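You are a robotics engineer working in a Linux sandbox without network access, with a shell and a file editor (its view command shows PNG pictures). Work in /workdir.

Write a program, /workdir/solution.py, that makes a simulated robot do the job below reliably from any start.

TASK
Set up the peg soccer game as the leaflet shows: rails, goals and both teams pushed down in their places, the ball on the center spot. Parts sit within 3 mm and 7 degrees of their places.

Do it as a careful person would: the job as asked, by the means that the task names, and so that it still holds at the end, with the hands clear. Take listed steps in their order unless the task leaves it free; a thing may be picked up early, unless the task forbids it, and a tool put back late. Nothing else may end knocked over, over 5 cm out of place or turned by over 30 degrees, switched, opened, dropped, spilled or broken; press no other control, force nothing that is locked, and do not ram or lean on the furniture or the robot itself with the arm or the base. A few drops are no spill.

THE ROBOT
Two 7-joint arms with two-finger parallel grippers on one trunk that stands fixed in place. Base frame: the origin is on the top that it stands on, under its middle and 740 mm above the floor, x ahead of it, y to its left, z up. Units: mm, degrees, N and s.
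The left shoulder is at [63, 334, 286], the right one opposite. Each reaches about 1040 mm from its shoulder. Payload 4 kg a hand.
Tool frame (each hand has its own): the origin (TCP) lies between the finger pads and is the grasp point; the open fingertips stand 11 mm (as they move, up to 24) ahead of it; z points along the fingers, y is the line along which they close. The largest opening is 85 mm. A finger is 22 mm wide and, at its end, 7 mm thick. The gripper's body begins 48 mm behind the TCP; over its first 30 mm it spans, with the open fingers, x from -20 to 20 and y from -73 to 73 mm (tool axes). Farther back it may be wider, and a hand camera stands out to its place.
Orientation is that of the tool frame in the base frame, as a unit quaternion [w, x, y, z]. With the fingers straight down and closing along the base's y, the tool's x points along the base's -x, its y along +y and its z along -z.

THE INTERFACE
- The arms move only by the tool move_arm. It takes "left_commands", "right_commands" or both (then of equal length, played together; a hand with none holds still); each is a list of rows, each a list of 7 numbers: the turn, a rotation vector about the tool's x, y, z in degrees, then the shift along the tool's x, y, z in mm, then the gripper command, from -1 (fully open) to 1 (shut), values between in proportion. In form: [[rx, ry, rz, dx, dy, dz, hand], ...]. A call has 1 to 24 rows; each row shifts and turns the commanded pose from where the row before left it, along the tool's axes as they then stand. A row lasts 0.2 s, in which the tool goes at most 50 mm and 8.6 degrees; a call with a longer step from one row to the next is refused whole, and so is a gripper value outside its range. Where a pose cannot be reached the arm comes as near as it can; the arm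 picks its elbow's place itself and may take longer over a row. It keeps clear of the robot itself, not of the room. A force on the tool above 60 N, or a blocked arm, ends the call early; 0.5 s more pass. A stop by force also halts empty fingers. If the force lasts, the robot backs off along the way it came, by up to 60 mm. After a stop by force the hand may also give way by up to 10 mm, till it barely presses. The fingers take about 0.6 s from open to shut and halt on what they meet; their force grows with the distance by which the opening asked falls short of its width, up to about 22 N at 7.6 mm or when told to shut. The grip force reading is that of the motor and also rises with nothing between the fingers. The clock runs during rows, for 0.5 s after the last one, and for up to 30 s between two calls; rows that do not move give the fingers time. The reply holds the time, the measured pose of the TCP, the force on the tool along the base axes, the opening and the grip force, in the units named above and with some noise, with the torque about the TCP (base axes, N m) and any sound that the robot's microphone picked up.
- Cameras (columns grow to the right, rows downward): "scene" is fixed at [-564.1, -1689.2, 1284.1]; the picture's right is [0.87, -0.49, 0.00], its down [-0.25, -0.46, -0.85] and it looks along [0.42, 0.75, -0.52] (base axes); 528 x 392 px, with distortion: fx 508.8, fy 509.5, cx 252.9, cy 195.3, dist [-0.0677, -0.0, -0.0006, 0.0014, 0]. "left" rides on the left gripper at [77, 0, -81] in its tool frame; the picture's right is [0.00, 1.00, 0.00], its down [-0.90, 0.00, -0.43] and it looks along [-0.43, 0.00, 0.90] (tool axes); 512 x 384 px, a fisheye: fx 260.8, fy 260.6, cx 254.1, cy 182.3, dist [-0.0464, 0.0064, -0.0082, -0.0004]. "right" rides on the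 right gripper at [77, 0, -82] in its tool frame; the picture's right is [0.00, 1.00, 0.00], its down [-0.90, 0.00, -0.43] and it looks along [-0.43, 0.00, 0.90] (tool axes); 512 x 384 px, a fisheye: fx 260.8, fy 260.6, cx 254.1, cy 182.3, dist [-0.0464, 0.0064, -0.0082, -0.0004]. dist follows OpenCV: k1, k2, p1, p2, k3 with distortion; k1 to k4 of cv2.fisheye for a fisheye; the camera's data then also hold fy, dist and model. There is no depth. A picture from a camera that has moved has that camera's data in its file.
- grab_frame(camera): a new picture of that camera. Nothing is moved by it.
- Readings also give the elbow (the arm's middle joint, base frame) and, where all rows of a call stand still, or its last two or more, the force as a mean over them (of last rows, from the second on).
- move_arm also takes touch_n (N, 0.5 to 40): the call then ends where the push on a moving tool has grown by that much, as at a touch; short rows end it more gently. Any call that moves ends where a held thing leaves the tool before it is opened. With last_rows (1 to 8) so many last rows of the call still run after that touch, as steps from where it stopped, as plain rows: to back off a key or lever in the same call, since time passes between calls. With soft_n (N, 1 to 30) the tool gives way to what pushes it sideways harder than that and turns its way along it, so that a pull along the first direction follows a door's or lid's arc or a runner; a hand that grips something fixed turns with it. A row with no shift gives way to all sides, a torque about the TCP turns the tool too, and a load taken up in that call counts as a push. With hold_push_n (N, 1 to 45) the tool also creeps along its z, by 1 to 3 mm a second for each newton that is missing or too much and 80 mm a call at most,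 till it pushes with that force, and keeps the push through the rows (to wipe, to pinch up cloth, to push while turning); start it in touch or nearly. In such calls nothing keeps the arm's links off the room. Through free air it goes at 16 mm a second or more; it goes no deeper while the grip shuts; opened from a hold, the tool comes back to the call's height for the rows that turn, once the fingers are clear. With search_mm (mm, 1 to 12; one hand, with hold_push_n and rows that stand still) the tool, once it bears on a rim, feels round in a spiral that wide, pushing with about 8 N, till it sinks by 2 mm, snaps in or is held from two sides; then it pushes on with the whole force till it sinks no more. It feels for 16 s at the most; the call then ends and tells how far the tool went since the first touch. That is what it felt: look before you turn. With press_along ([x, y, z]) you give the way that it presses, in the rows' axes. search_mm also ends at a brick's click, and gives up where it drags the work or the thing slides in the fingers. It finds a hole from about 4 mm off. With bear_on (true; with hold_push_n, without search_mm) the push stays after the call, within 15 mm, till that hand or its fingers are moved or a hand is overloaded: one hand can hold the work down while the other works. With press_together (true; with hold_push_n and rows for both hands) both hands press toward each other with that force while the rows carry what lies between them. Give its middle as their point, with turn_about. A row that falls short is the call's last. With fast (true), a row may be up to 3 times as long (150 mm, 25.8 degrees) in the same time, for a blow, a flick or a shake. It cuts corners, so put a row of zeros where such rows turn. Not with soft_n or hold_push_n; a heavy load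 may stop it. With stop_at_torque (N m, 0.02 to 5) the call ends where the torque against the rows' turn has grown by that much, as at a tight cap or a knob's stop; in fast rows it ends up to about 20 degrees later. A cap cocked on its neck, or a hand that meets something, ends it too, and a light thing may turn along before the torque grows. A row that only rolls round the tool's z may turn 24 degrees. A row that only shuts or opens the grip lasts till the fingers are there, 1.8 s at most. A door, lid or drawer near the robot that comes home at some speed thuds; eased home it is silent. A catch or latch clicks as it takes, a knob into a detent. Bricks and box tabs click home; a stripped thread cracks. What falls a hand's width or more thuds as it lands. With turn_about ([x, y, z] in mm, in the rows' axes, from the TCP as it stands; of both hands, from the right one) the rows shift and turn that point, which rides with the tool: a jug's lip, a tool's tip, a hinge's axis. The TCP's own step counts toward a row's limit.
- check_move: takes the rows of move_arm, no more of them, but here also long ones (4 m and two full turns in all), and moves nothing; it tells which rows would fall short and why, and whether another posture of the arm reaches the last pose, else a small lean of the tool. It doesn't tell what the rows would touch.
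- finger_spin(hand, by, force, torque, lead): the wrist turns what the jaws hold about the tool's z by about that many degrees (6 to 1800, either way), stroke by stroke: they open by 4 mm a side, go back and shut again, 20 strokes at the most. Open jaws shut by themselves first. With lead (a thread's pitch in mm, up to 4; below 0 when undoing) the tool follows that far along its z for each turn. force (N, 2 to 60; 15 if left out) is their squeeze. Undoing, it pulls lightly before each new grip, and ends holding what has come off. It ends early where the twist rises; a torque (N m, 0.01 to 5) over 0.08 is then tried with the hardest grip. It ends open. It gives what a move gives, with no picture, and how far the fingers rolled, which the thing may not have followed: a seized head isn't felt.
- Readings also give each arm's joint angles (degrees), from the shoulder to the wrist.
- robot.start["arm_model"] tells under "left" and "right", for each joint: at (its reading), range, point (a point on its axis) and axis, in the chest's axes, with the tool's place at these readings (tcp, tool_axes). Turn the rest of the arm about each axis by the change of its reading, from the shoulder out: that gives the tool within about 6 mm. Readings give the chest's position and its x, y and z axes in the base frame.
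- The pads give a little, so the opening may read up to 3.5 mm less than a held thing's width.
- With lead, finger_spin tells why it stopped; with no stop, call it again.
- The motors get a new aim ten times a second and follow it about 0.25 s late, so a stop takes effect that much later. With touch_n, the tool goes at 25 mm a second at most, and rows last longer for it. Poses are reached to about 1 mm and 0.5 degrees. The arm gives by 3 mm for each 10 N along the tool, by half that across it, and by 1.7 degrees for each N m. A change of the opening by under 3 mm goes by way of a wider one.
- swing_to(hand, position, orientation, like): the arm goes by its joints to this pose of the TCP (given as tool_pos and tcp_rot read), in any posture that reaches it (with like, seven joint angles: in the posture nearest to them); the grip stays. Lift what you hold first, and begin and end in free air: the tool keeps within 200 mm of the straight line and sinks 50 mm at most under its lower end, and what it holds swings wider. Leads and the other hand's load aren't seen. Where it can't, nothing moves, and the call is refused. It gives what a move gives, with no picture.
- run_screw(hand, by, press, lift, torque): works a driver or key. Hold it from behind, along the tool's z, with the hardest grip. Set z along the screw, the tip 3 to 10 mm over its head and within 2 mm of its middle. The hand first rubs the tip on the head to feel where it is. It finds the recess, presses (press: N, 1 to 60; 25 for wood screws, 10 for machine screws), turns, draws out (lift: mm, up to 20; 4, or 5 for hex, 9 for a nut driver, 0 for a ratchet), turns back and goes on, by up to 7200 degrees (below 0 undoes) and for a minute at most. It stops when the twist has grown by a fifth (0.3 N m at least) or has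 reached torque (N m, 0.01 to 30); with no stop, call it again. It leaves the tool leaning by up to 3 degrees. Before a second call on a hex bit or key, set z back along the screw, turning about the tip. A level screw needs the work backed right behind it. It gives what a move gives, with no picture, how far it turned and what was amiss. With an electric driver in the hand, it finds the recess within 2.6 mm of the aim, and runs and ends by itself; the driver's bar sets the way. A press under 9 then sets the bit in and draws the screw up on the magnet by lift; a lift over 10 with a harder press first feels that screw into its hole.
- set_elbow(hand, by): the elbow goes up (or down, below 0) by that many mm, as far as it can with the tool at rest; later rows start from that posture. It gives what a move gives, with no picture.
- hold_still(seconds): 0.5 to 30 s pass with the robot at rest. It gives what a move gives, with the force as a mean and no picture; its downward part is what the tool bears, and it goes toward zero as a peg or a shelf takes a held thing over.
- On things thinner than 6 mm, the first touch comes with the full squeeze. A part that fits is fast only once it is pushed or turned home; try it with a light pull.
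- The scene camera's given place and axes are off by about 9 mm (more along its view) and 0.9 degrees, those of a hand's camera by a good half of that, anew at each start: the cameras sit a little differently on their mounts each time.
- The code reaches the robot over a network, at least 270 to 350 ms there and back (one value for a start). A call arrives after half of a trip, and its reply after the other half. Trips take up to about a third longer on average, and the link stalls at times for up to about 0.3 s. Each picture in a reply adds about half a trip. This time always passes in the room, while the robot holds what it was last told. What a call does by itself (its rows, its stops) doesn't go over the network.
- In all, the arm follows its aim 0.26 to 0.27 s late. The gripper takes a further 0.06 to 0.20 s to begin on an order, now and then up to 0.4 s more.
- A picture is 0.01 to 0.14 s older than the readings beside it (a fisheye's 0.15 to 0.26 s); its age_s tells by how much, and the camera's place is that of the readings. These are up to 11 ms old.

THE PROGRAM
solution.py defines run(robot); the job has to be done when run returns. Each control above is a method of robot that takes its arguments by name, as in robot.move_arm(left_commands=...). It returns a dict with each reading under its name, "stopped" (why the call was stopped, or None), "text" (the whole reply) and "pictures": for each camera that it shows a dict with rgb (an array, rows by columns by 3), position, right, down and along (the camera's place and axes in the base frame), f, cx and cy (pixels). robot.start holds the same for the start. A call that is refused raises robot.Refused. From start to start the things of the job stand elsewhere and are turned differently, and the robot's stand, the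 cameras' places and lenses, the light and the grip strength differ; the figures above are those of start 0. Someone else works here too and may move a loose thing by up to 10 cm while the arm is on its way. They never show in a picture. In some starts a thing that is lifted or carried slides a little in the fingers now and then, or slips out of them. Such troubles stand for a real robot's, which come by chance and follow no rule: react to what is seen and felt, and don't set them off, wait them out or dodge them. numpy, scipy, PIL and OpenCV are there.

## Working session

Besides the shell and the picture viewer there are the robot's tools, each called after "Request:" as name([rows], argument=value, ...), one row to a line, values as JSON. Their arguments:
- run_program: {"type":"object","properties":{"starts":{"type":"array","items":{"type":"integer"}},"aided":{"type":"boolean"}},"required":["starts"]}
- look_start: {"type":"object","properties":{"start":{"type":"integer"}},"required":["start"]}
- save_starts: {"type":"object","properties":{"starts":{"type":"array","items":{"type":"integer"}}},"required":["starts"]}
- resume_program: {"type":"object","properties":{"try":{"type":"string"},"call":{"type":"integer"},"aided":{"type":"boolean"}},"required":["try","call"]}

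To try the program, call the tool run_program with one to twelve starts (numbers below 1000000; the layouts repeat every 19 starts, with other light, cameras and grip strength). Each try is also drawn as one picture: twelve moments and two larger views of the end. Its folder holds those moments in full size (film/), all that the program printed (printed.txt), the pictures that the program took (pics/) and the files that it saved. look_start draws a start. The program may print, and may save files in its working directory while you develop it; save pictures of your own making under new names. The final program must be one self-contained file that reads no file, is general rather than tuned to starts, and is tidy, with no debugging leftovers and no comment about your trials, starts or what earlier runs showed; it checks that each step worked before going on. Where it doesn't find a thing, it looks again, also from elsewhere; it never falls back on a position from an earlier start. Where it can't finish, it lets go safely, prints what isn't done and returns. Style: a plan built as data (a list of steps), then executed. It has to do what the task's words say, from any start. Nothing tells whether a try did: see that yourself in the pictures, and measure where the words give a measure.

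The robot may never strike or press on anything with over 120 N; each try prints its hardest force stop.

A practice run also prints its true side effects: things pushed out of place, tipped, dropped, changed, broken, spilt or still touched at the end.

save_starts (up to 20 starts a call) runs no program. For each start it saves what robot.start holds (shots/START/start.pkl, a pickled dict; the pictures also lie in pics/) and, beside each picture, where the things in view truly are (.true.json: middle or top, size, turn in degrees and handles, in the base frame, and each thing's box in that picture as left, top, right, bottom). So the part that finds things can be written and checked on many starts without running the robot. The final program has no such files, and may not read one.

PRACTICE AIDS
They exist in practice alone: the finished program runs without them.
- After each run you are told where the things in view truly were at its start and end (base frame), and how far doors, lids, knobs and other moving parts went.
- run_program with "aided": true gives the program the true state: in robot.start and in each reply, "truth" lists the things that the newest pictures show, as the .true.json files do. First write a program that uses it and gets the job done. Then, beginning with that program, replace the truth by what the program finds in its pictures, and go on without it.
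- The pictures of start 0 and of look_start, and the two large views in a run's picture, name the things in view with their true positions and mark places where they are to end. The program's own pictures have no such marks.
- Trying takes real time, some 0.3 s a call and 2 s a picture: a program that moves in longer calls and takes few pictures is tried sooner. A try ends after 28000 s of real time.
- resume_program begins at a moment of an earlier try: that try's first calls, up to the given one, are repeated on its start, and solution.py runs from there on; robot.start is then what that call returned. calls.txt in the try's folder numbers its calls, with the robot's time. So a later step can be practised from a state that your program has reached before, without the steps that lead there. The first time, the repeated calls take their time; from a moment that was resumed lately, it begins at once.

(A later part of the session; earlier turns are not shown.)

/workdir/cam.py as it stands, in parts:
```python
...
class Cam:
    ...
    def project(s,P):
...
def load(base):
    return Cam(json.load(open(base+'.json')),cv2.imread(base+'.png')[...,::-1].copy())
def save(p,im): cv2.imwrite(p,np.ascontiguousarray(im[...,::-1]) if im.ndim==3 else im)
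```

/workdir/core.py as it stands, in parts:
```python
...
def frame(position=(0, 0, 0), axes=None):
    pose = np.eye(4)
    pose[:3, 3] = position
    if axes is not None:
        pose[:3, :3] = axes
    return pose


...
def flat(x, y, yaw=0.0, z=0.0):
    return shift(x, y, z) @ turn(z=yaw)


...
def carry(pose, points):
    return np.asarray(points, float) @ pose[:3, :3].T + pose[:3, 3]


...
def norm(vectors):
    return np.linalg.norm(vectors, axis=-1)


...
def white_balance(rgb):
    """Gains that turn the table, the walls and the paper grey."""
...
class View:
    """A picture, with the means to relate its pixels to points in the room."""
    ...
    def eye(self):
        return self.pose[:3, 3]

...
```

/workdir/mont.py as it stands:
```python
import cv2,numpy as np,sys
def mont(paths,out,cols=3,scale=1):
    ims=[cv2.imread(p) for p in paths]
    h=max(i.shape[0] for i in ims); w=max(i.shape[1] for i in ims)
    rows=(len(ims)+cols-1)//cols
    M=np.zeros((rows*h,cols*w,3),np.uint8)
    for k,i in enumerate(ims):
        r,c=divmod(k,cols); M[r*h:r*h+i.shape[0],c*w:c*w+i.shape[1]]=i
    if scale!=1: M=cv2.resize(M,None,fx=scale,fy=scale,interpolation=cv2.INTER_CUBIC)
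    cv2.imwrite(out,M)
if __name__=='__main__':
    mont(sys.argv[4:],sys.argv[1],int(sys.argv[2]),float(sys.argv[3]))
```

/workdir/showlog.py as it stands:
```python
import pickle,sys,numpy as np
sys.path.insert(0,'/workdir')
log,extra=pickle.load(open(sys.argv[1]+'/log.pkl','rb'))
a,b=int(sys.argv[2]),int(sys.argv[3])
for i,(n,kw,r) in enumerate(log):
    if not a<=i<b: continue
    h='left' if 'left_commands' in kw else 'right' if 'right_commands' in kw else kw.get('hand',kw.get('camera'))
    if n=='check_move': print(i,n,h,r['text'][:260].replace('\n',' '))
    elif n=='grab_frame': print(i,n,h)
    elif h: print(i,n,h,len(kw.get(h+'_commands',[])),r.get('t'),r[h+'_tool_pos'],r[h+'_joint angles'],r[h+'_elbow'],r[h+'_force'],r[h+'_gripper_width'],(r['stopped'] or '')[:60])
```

View /workdir/runs/010_start9/film.png

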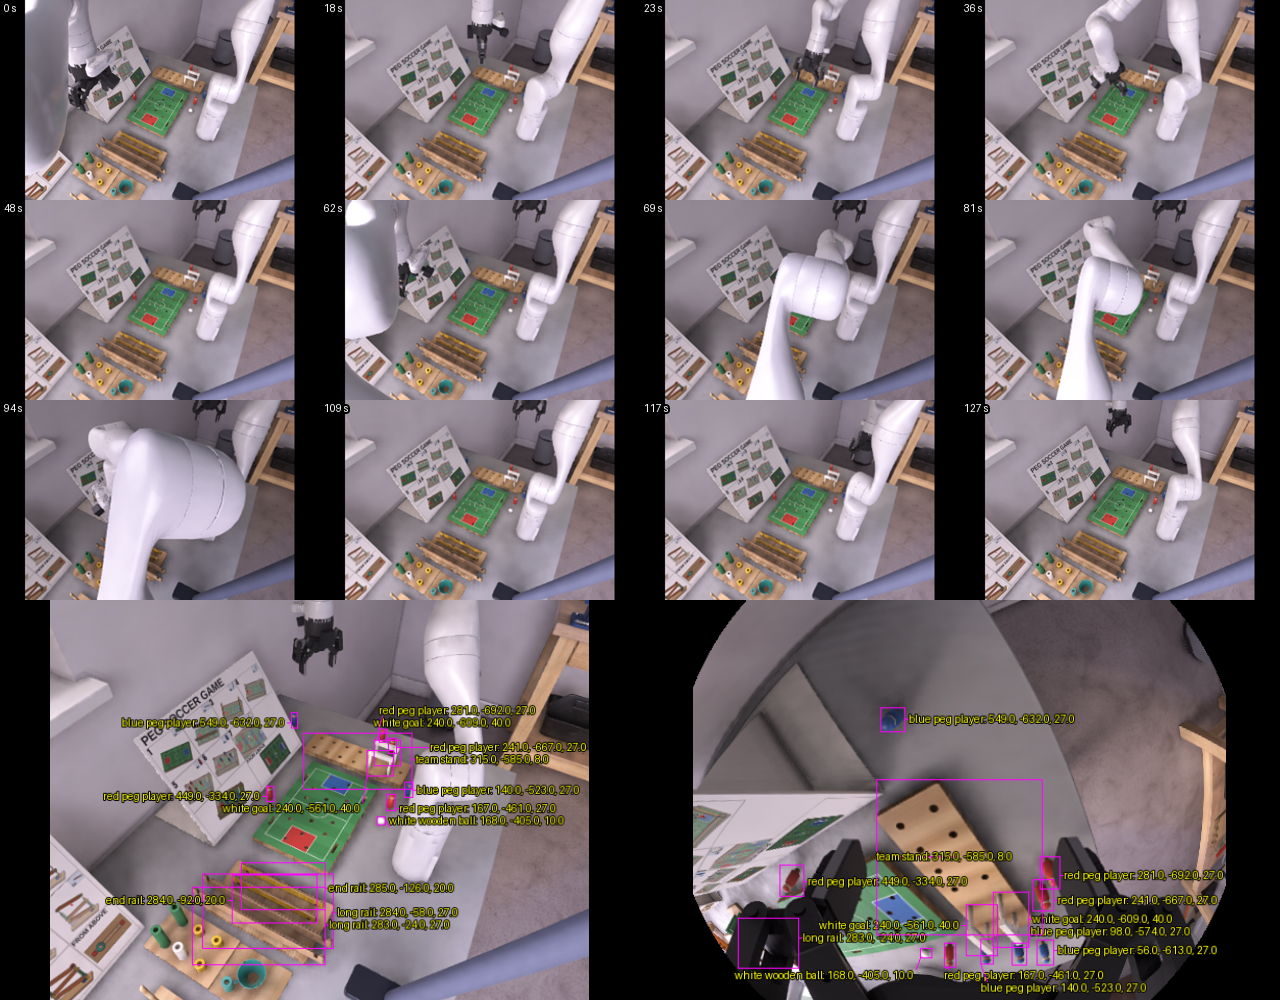

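```bash
cd /workdir; python3 mont.py v/m1.png 3 1 shots/9/pics/000_scene.png shots/9/pics/000_left.png shots/1/pics/000_scene.png shots/3/pics/000_scene.png shots/11/pics/000_scene.png shots/18/pics/000_scene.png; grep "== start" summ.txt | cut -c1-140; python3 showlog.py runs/010_start9 0 10
```

```text
== start 0 L [543.3, -8.9, 327.2] [0.0, 0.0, 1.0, 0.0] R [462.4, -485.3, 258.1] [0.0, 0.0, 1.0, 0.0] chest [-0.1, 0.0, 285.9] scene [ -564.1
== start 1 L [543.3, 11.9, 326.4] [0.0, 0.0, 1.0, 0.0] R [472.0, -575.1, 288.0] [0.0, 0.0, 1.0, 0.0] chest [0.0, 0.0, 285.9] scene [-324.1  
== start 2 L [376.0, -12.5, 253.5] [0.0, 0.0, 1.0, 0.0] R [502.4, -385.5, 246.6] [0.001, -0.001, 1.0, 0.0] chest [0.2, -0.2, 285.8] scene [-
== start 3 L [538.4, 73.1, 298.1] [0.0, 0.0, 1.0, 0.0] R [418.8, -421.7, 296.4] [0.0, -0.001, 1.0, 0.0] chest [-0.1, 0.0, 285.7] scene [-292
== start 4 L [540.1, 57.8, 301.0] [0.0, 0.0, 1.0, 0.0] R [504.2, -411.8, 285.1] [0.001, -0.001, 1.0, 0.0] chest [-0.0, 0.0, 285.9] scene [-3
== start 5 L [541.8, 43.9, 319.3] [0.0, -0.001, 1.0, 0.0] R [476.1, -496.7, 286.1] [0.0, -0.001, 1.0, 0.0] chest [-0.1, -0.1, 285.9] scene [
== start 6 L [441.8, 127.4, 331.5] [0.0, 0.0, 1.0, -0.001] R [452.5, -301.0, 315.8] [0.0, 0.0, 1.0, 0.0] chest [-0.1, -0.1, 285.7] scene [10
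== start 7 L [543.1, -16.2, 301.3] [0.0, 0.0, 1.0, 0.0] R [463.4, -422.8, 268.1] [0.0, -0.001, 1.0, 0.0] chest [-0.1, 0.1, 285.8] scene [-27
== start 8 L [375.3, 26.6, 262.8] [0.0, 0.0, 1.0, 0.0] R [423.6, -428.6, 289.6] [0.0, 0.0, 1.0, 0.0] chest [-0.1, 0.1, 285.7] scene [ -460.5
== start 9 L [373.7, -43.4, 340.1] [0.0, 0.0, 1.0, 0.0] R [64.8, -801.1, 261.3] [0.0, 0.0, 1.0, 0.0] chest [0.1, 0.0, 285.7] scene [ 40.1 21
== start 10 L [540.9, 53.0, 295.5] [0.0, 0.0, 1.0, 0.0] R [427.5, -335.5, 250.6] [0.0, 0.0, 1.0, 0.0] chest [0.0, 0.2, 285.6] scene [ -56.  
== start 11 L [535.6, 90.7, 269.3] [0.0, 0.0, 1.0, 0.0] R [455.3, -398.0, 241.5] [0.0, -0.001, 1.0, 0.0] chest [-0.1, -0.1, 285.9] scene [-1
== start 12 L [376.2, -1.2, 254.8] [0.0, 0.0, 1.0, 0.0] R [396.7, -494.8, 321.0] [0.0, 0.0, 1.0, 0.0] chest [0.1, 0.1, 285.9] scene [-262.  
== start 13 L [457.5, 46.0, 256.3] [0.0, 0.0, 1.0, 0.0] R [453.7, -299.5, 324.8] [0.0, 0.0, 1.0, 0.0] chest [-0.0, 0.0, 285.8] scene [ -88.1
== start 14 L [449.4, 96.6, 312.7] [0.0, 0.0, 1.0, 0.0] R [466.1, -280.0, 316.4] [0.001, 0.0, 1.0, 0.0] chest [0.2, 0.1, 285.8] scene [ -62.
== start 15 L [539.1, 69.9, 309.4] [0.0, -0.002, 1.0, -0.001] R [473.1, -267.9, 297.5] [0.001, 0.0, 1.0, 0.0] chest [-0.0, -0.0, 285.7] scen
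== start 16 L [541.6, -44.3, 296.3] [0.0, -0.001, 1.0, 0.0] R [447.1, -401.6, 323.3] [0.0, -0.001, 1.0, 0.0] chest [-0.1, 0.0, 285.8] scene 
== start 17 L [455.0, 67.1, 256.4] [0.0, -0.001, 1.0, 0.0] R [500.4, -467.0, 284.2] [0.001, -0.001, 1.0, 0.0] chest [-0.0, 0.0, 285.8] scene
== start 18 L [543.4, 12.6, 307.7] [0.0, 0.0, 1.0, 0.0] R [432.3, -615.6, 263.2] [0.0, 0.0, 1.0, 0.0] chest [-0.1, -0.0, 286.0] scene [-141.
1 move_arm left 1 1.4 [373.7, -43.4, 340.1] [49.1, 24.4, -1.1, 69.1, 0.4, 86.4, 129.8] [178.8, 202.2, 670.7] [0.2, 0.0, 0.2] 85.2 
2 move_arm right 2 2.6 [64.0, -801.6, 331.5] [-85.7, 22.0, 6.1, 74.4, -2.3, 83.6, -88.3] [66.5, -486.8, 675.3] [0.1, 0.2, -0.7] 85.1 
3 check_move left every row is in reach
4 move_arm left 17 7.5 [500.1, 374.5, 340.9] [16.6, 19.0, 32.8, 79.6, -10.3, 84.1, 74.7] [194.2, 292.6, 683.8] [0.2, -0.2, 0.2] 85.2 
5 move_arm left 17 11.8 [247.1, 682.0, 339.7] [-14.1, 19.4, 67.5, 88.0, -17.9, 84.9, 20.1] [199.5, 374.0, 684.7] [0.2, -0.2, -0.7] 85.2 
6 check_move right every row is in reach
7 move_arm right 24 17.8 [327.4, -371.7, 301.9] [-33.2, -3.7, -22.4, 110.8, -1.3, 72.6, -138.9] [33.4, -320.0, 706.5] [0.3, 0.6, -0.1] 85.1 
8 grab_frame right
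9 check_move right every row is in reach
```

View /workdir/v/m1.png

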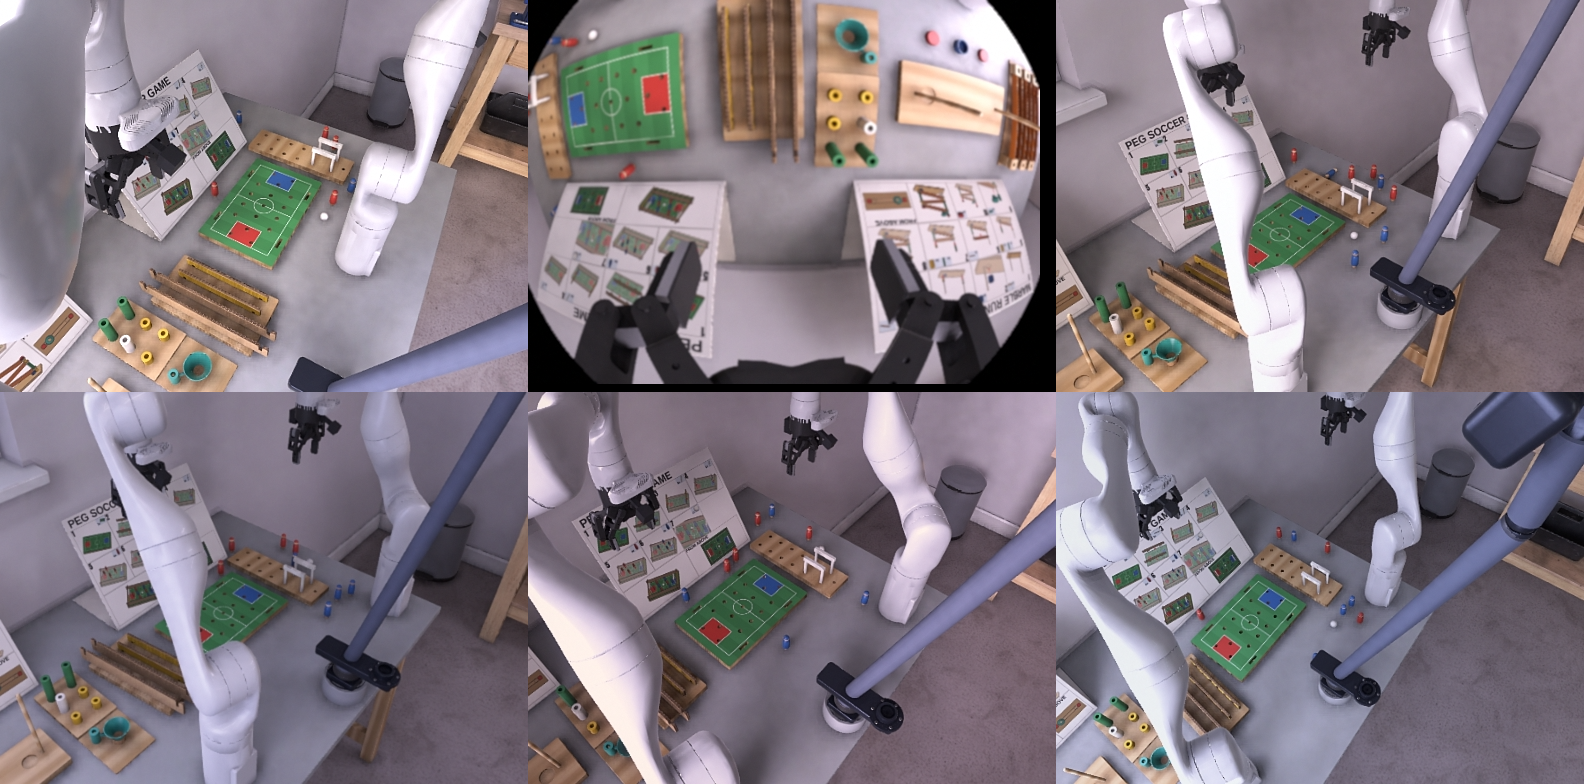

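```bash
cd /workdir; python3 - <<'E'
import cam,numpy as np,cv2
def ray(c,uv):
    m=(np.array(uv,float)-c.c)/c.f; x=m.copy()
    for _ in range(6): x=m/(1+c.k[0]*(x@x))
    d=c.R@np.r_[x,1]; return c.p,d/np.linalg.norm(d)
for s,uv in ((1,(51,96)),(3,(48,78))):
    c=cam.load(f'shots/{s}/pics/000_scene'); p,d=ray(c,uv)
    for x in (640,660,680,700,720): print(s,np.round(p+d*(x-p[0])/d[0]))
c=cam.load('shots/0/pics/000_scene')
im=cv2.resize(c.rgb[0:160,150:330],None,fx=4,fy=4,interpolation=cv2.INTER_CUBIC)
for x,col in ((640,(255,0,0)),(680,(0,255,0)),(720,(0,0,255))):
    for z in (330,400):
        uv=(c.project([[x,y,z] for y in range(400,1500,50)])-[150,0])*4
        for q in uv: cv2.circle(im,tuple(int(a) for a in q),2,col,-1)
cam.save('v/m2.png',im)
E
for r in 004 005 006 007 008; do echo $r $(ls runs/${r}_start0/pics/*.png | xargs -n1 basename | tr '\n' ' '); done
```

```text
1 [640. 239. 408.]
1 [660. 229. 398.]
1 [680. 219. 388.]
1 [700. 209. 378.]
1 [720. 200. 368.]
3 [640. 244. 436.]
3 [660. 233. 426.]
3 [680. 223. 417.]
3 [700. 213. 407.]
3 [720. 202. 397.]
004 000_left.png 000_right.png 000_scene.png 003_left.png 019_left.png 022_left.png 026_left.png 029_left.png 033_left.png 037_left.png 040_left.png 044_left.png 047_left.png 051_left.png 055_right.png 059_right.png 063_right.png 066_right.png
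005 000_left.png 000_right.png 000_scene.png
006 000_left.png 000_right.png 000_scene.png 002_left.png 005_left.png 007_left.png 011_left.png 014_left.png 016_left.png 021_left.png 023_left.png 027_right.png 030_right.png 032_right.png 034_right.png 041_left.png 043_left.png 045_left.png 048_left.png 052_left.png 055_left.png 057_right.png 059_right.png 062_right.png 064_right.png 072_left.png
007 000_left.png 000_right.png 000_scene.png 010_left.png 017_left.png 026_left.png 035_left.png 045_left.png 066_right.png 068_right.png 071_right.png 074_right.png 080_left.png 090_right.png 098_right.png 106_right.png 114_right.png 123_right.png
008 000_left.png 000_right.png 000_scene.png 009_left.png 015_left.png 021_left.png 023_right.png 027_left.png 029_right.png 033_left.png 035_right.png 039_left.png 041_right.png 045_right.png 049_right.png 052_right.png 057_right.png 061_left.png 067_right.png 073_right.png 078_right.png
```

View /workdir/v/m2.png

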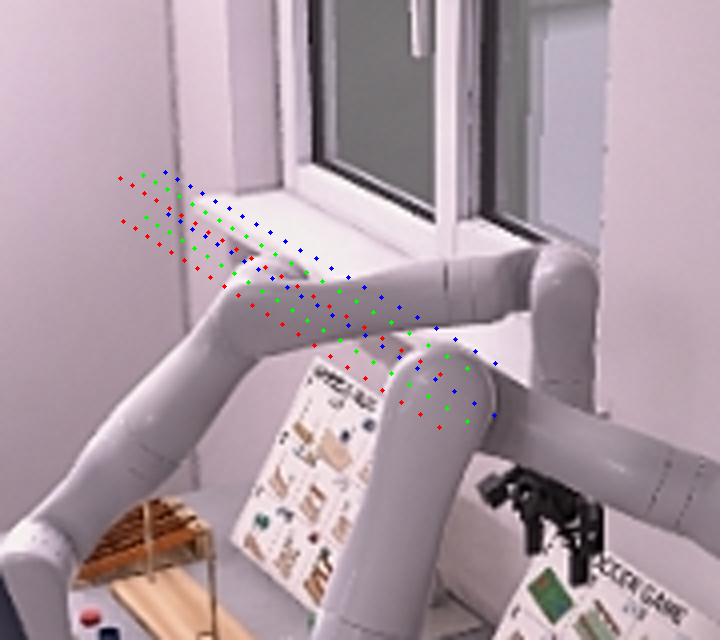

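```bash
cd /workdir; R=runs/006_start0/pics; S=runs/008_start0/pics; python3 mont.py v/m1.png 3 1 $R/002_left.png $R/007_left.png $R/014_left.png $R/027_right.png $R/032_right.png $R/041_left.png $R/045_left.png $R/057_right.png $R/062_right.png $S/049_right.png $S/057_right.png $S/073_right.png
```

```text
(no output)
```

View /workdir/v/m1.png

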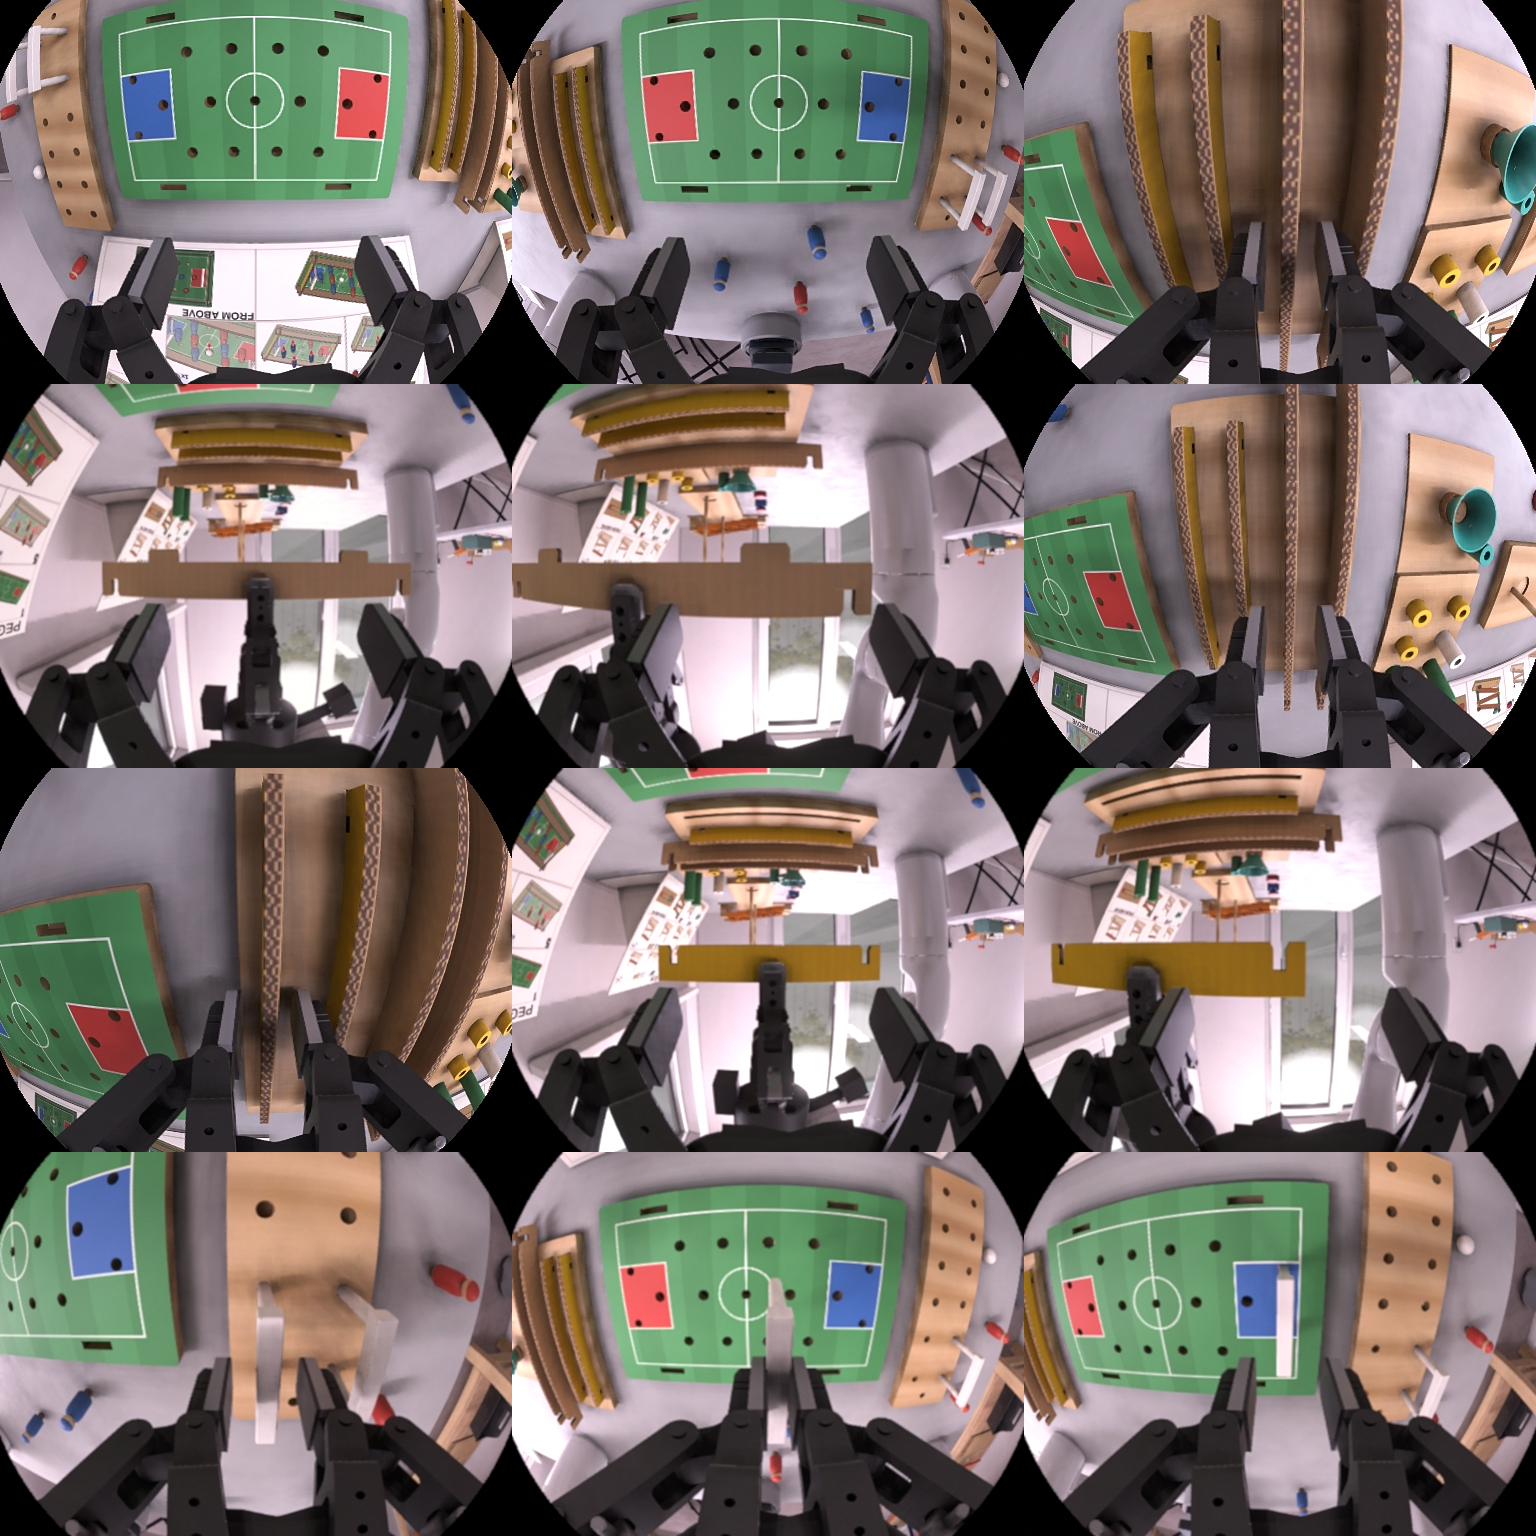

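```bash
cd /workdir; ls -ld --time-style=full-iso runs/010_start* | awk '{print $7,$9}'; R=runs/007_start0/pics; python3 - <<'E'
import cv2,numpy as np
R='runs/007_start0/pics/'
ims=[cv2.imread(R+n+'.png') for n in ('066_right','068_right','071_right','074_right','080_left','090_right')]
top=np.hstack(ims[:3]); bot=np.hstack(ims[3:])
cv2.imwrite('v/m1.png',np.vstack([top,bot]))
E
```

```text
19:47:50.378063453 runs/010_start1
19:47:33.066062857 runs/010_start2
19:48:05.198063964 runs/010_start4
19:47:46.598063323 runs/010_start5
19:47:22.398062489 runs/010_start6
19:47:47.362063349 runs/010_start7
19:47:43.230063207 runs/010_start8
19:47:32.566062839 runs/010_start9
```

View /workdir/v/m1.png

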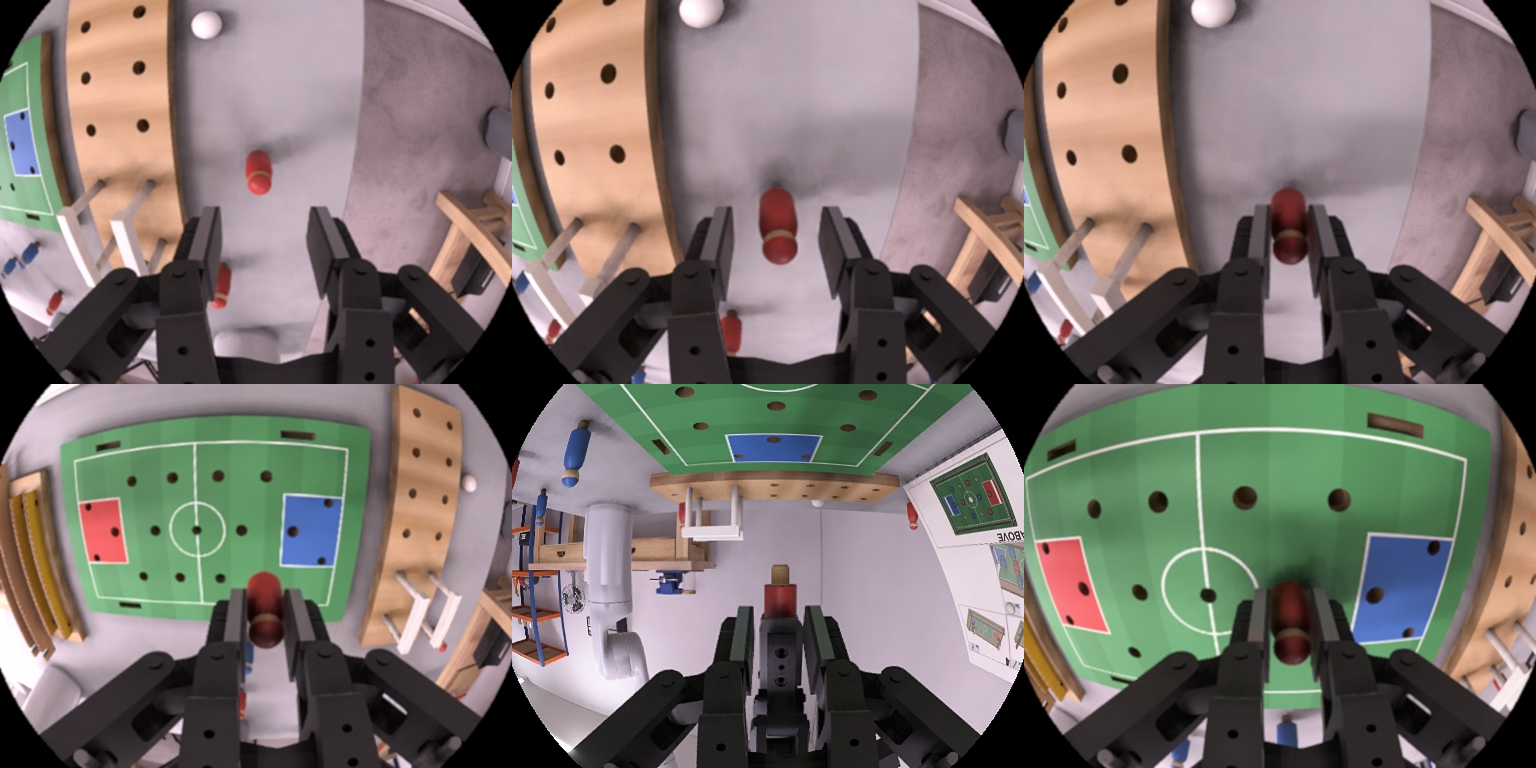

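```bash
cd /workdir; cat > off.py <<'E'
"""offline helpers: load the views of a logged run"""
import pickle,glob,re,cv2,numpy as np,importlib,core
from core import *
np.set_printoptions(precision=2,suppress=True,linewidth=200)
def load(run):
    log,extra=pickle.load(open(run+'/log.pkl','rb'))
    start=log[0][2]; gains={h:white_balance(start['pictures'][h]['rgb']) for h in ('left','right')}
    last={}; views=[]; truths=[]
    for i,(n,kw,r) in enumerate(log):
        for h in gains:
            if h+'_tool_pos' in r: last[h]=r
        if n=='grab_frame':
            h=kw['camera']; q=last[h]; w,x,y,z=q[h+'_tcp_rot']
            pose=frame(q[h+'_tool_pos'],Rotation.from_quat([x,y,z,w]).as_matrix())
            v=View(r['pictures'][h],gains[h],pose,extra['mounts'][h],q[h+'_gripper_width']); v.hand=h; v.index=i; v.truth=r.get('truth'); v.raw=r['pictures'][h]['rgb']
            views.append(v)
    return views,extra,log
def truth_of(start):
    out={}
    import json
    for f in glob.glob(f'shots/{start%19}/pics/*.true.json'):
        for t in json.load(open(f))['things']: out[(t['name'],tuple(t['centre']))]=t
    return list(out.values())
def ortho(view,pose,xs,ys,z,step=0.5):
    X,Y=np.meshgrid(np.arange(*xs,step),np.arange(*ys,step)[::-1])
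    P=carry(pose,np.stack([X,Y,np.full(X.shape,z)],-1)); uv=view.project(P).astype(np.float32)
    return cv2.remap(view.rgb,uv[...,0],uv[...,1],cv2.INTER_CUBIC).clip(0,255).astype(np.uint8)
def save(p,im): cv2.imwrite(p,np.ascontiguousarray(im[...,::-1]))
E
python3 - <<'E'
from off import *
rows=[]
for run,s in (('runs/009_start0',0),('runs/010_start6',6)):
    views,extra,log=load(run)
    T=truth_of(s); rails=[t for t in T if 'rail' in t['name']]
    c=np.mean([t['centre'] for t in rails],0); rack=flat(c[0],c[1],rails[0]['yaw'])
    v=min(views,key=lambda v:norm(v.eye[:2]-c[:2])); print(v.eye,c)
    a=ortho(v,rack,(-170,170),(-90,90),16); b=ortho(v,rack,(-170,170),(-90,90),48)
    st=flat(365,-235); v=min(views,key=lambda v:norm(v.eye[:2]-st[:2,3])); print(v.eye)
    d=ortho(v,st,(-170,170),(-60,60),16)
    for im,(x0,y1) in ((a,(-170,90)),(b,(-170,90)),(d,(-170,60))):
        for x in range(-150,151,50): im[:6,(x-x0)*2]=(255,0,0)
        for y in range(-50,51,50): im[(y1-y)*2,:6]=(255,0,0)
    rows.append(np.vstack([a,b,d]))
save('v/m1.png',np.hstack(rows))
E
```

```text
[390.49 174.14 282.75] [325.75 251.    23.5 ]
[ 440.36 -320.52  281.84]
[317.78 318.4  285.64] [386.   270.75  23.5 ]
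[ 448.26 -329.23  295.75]
```

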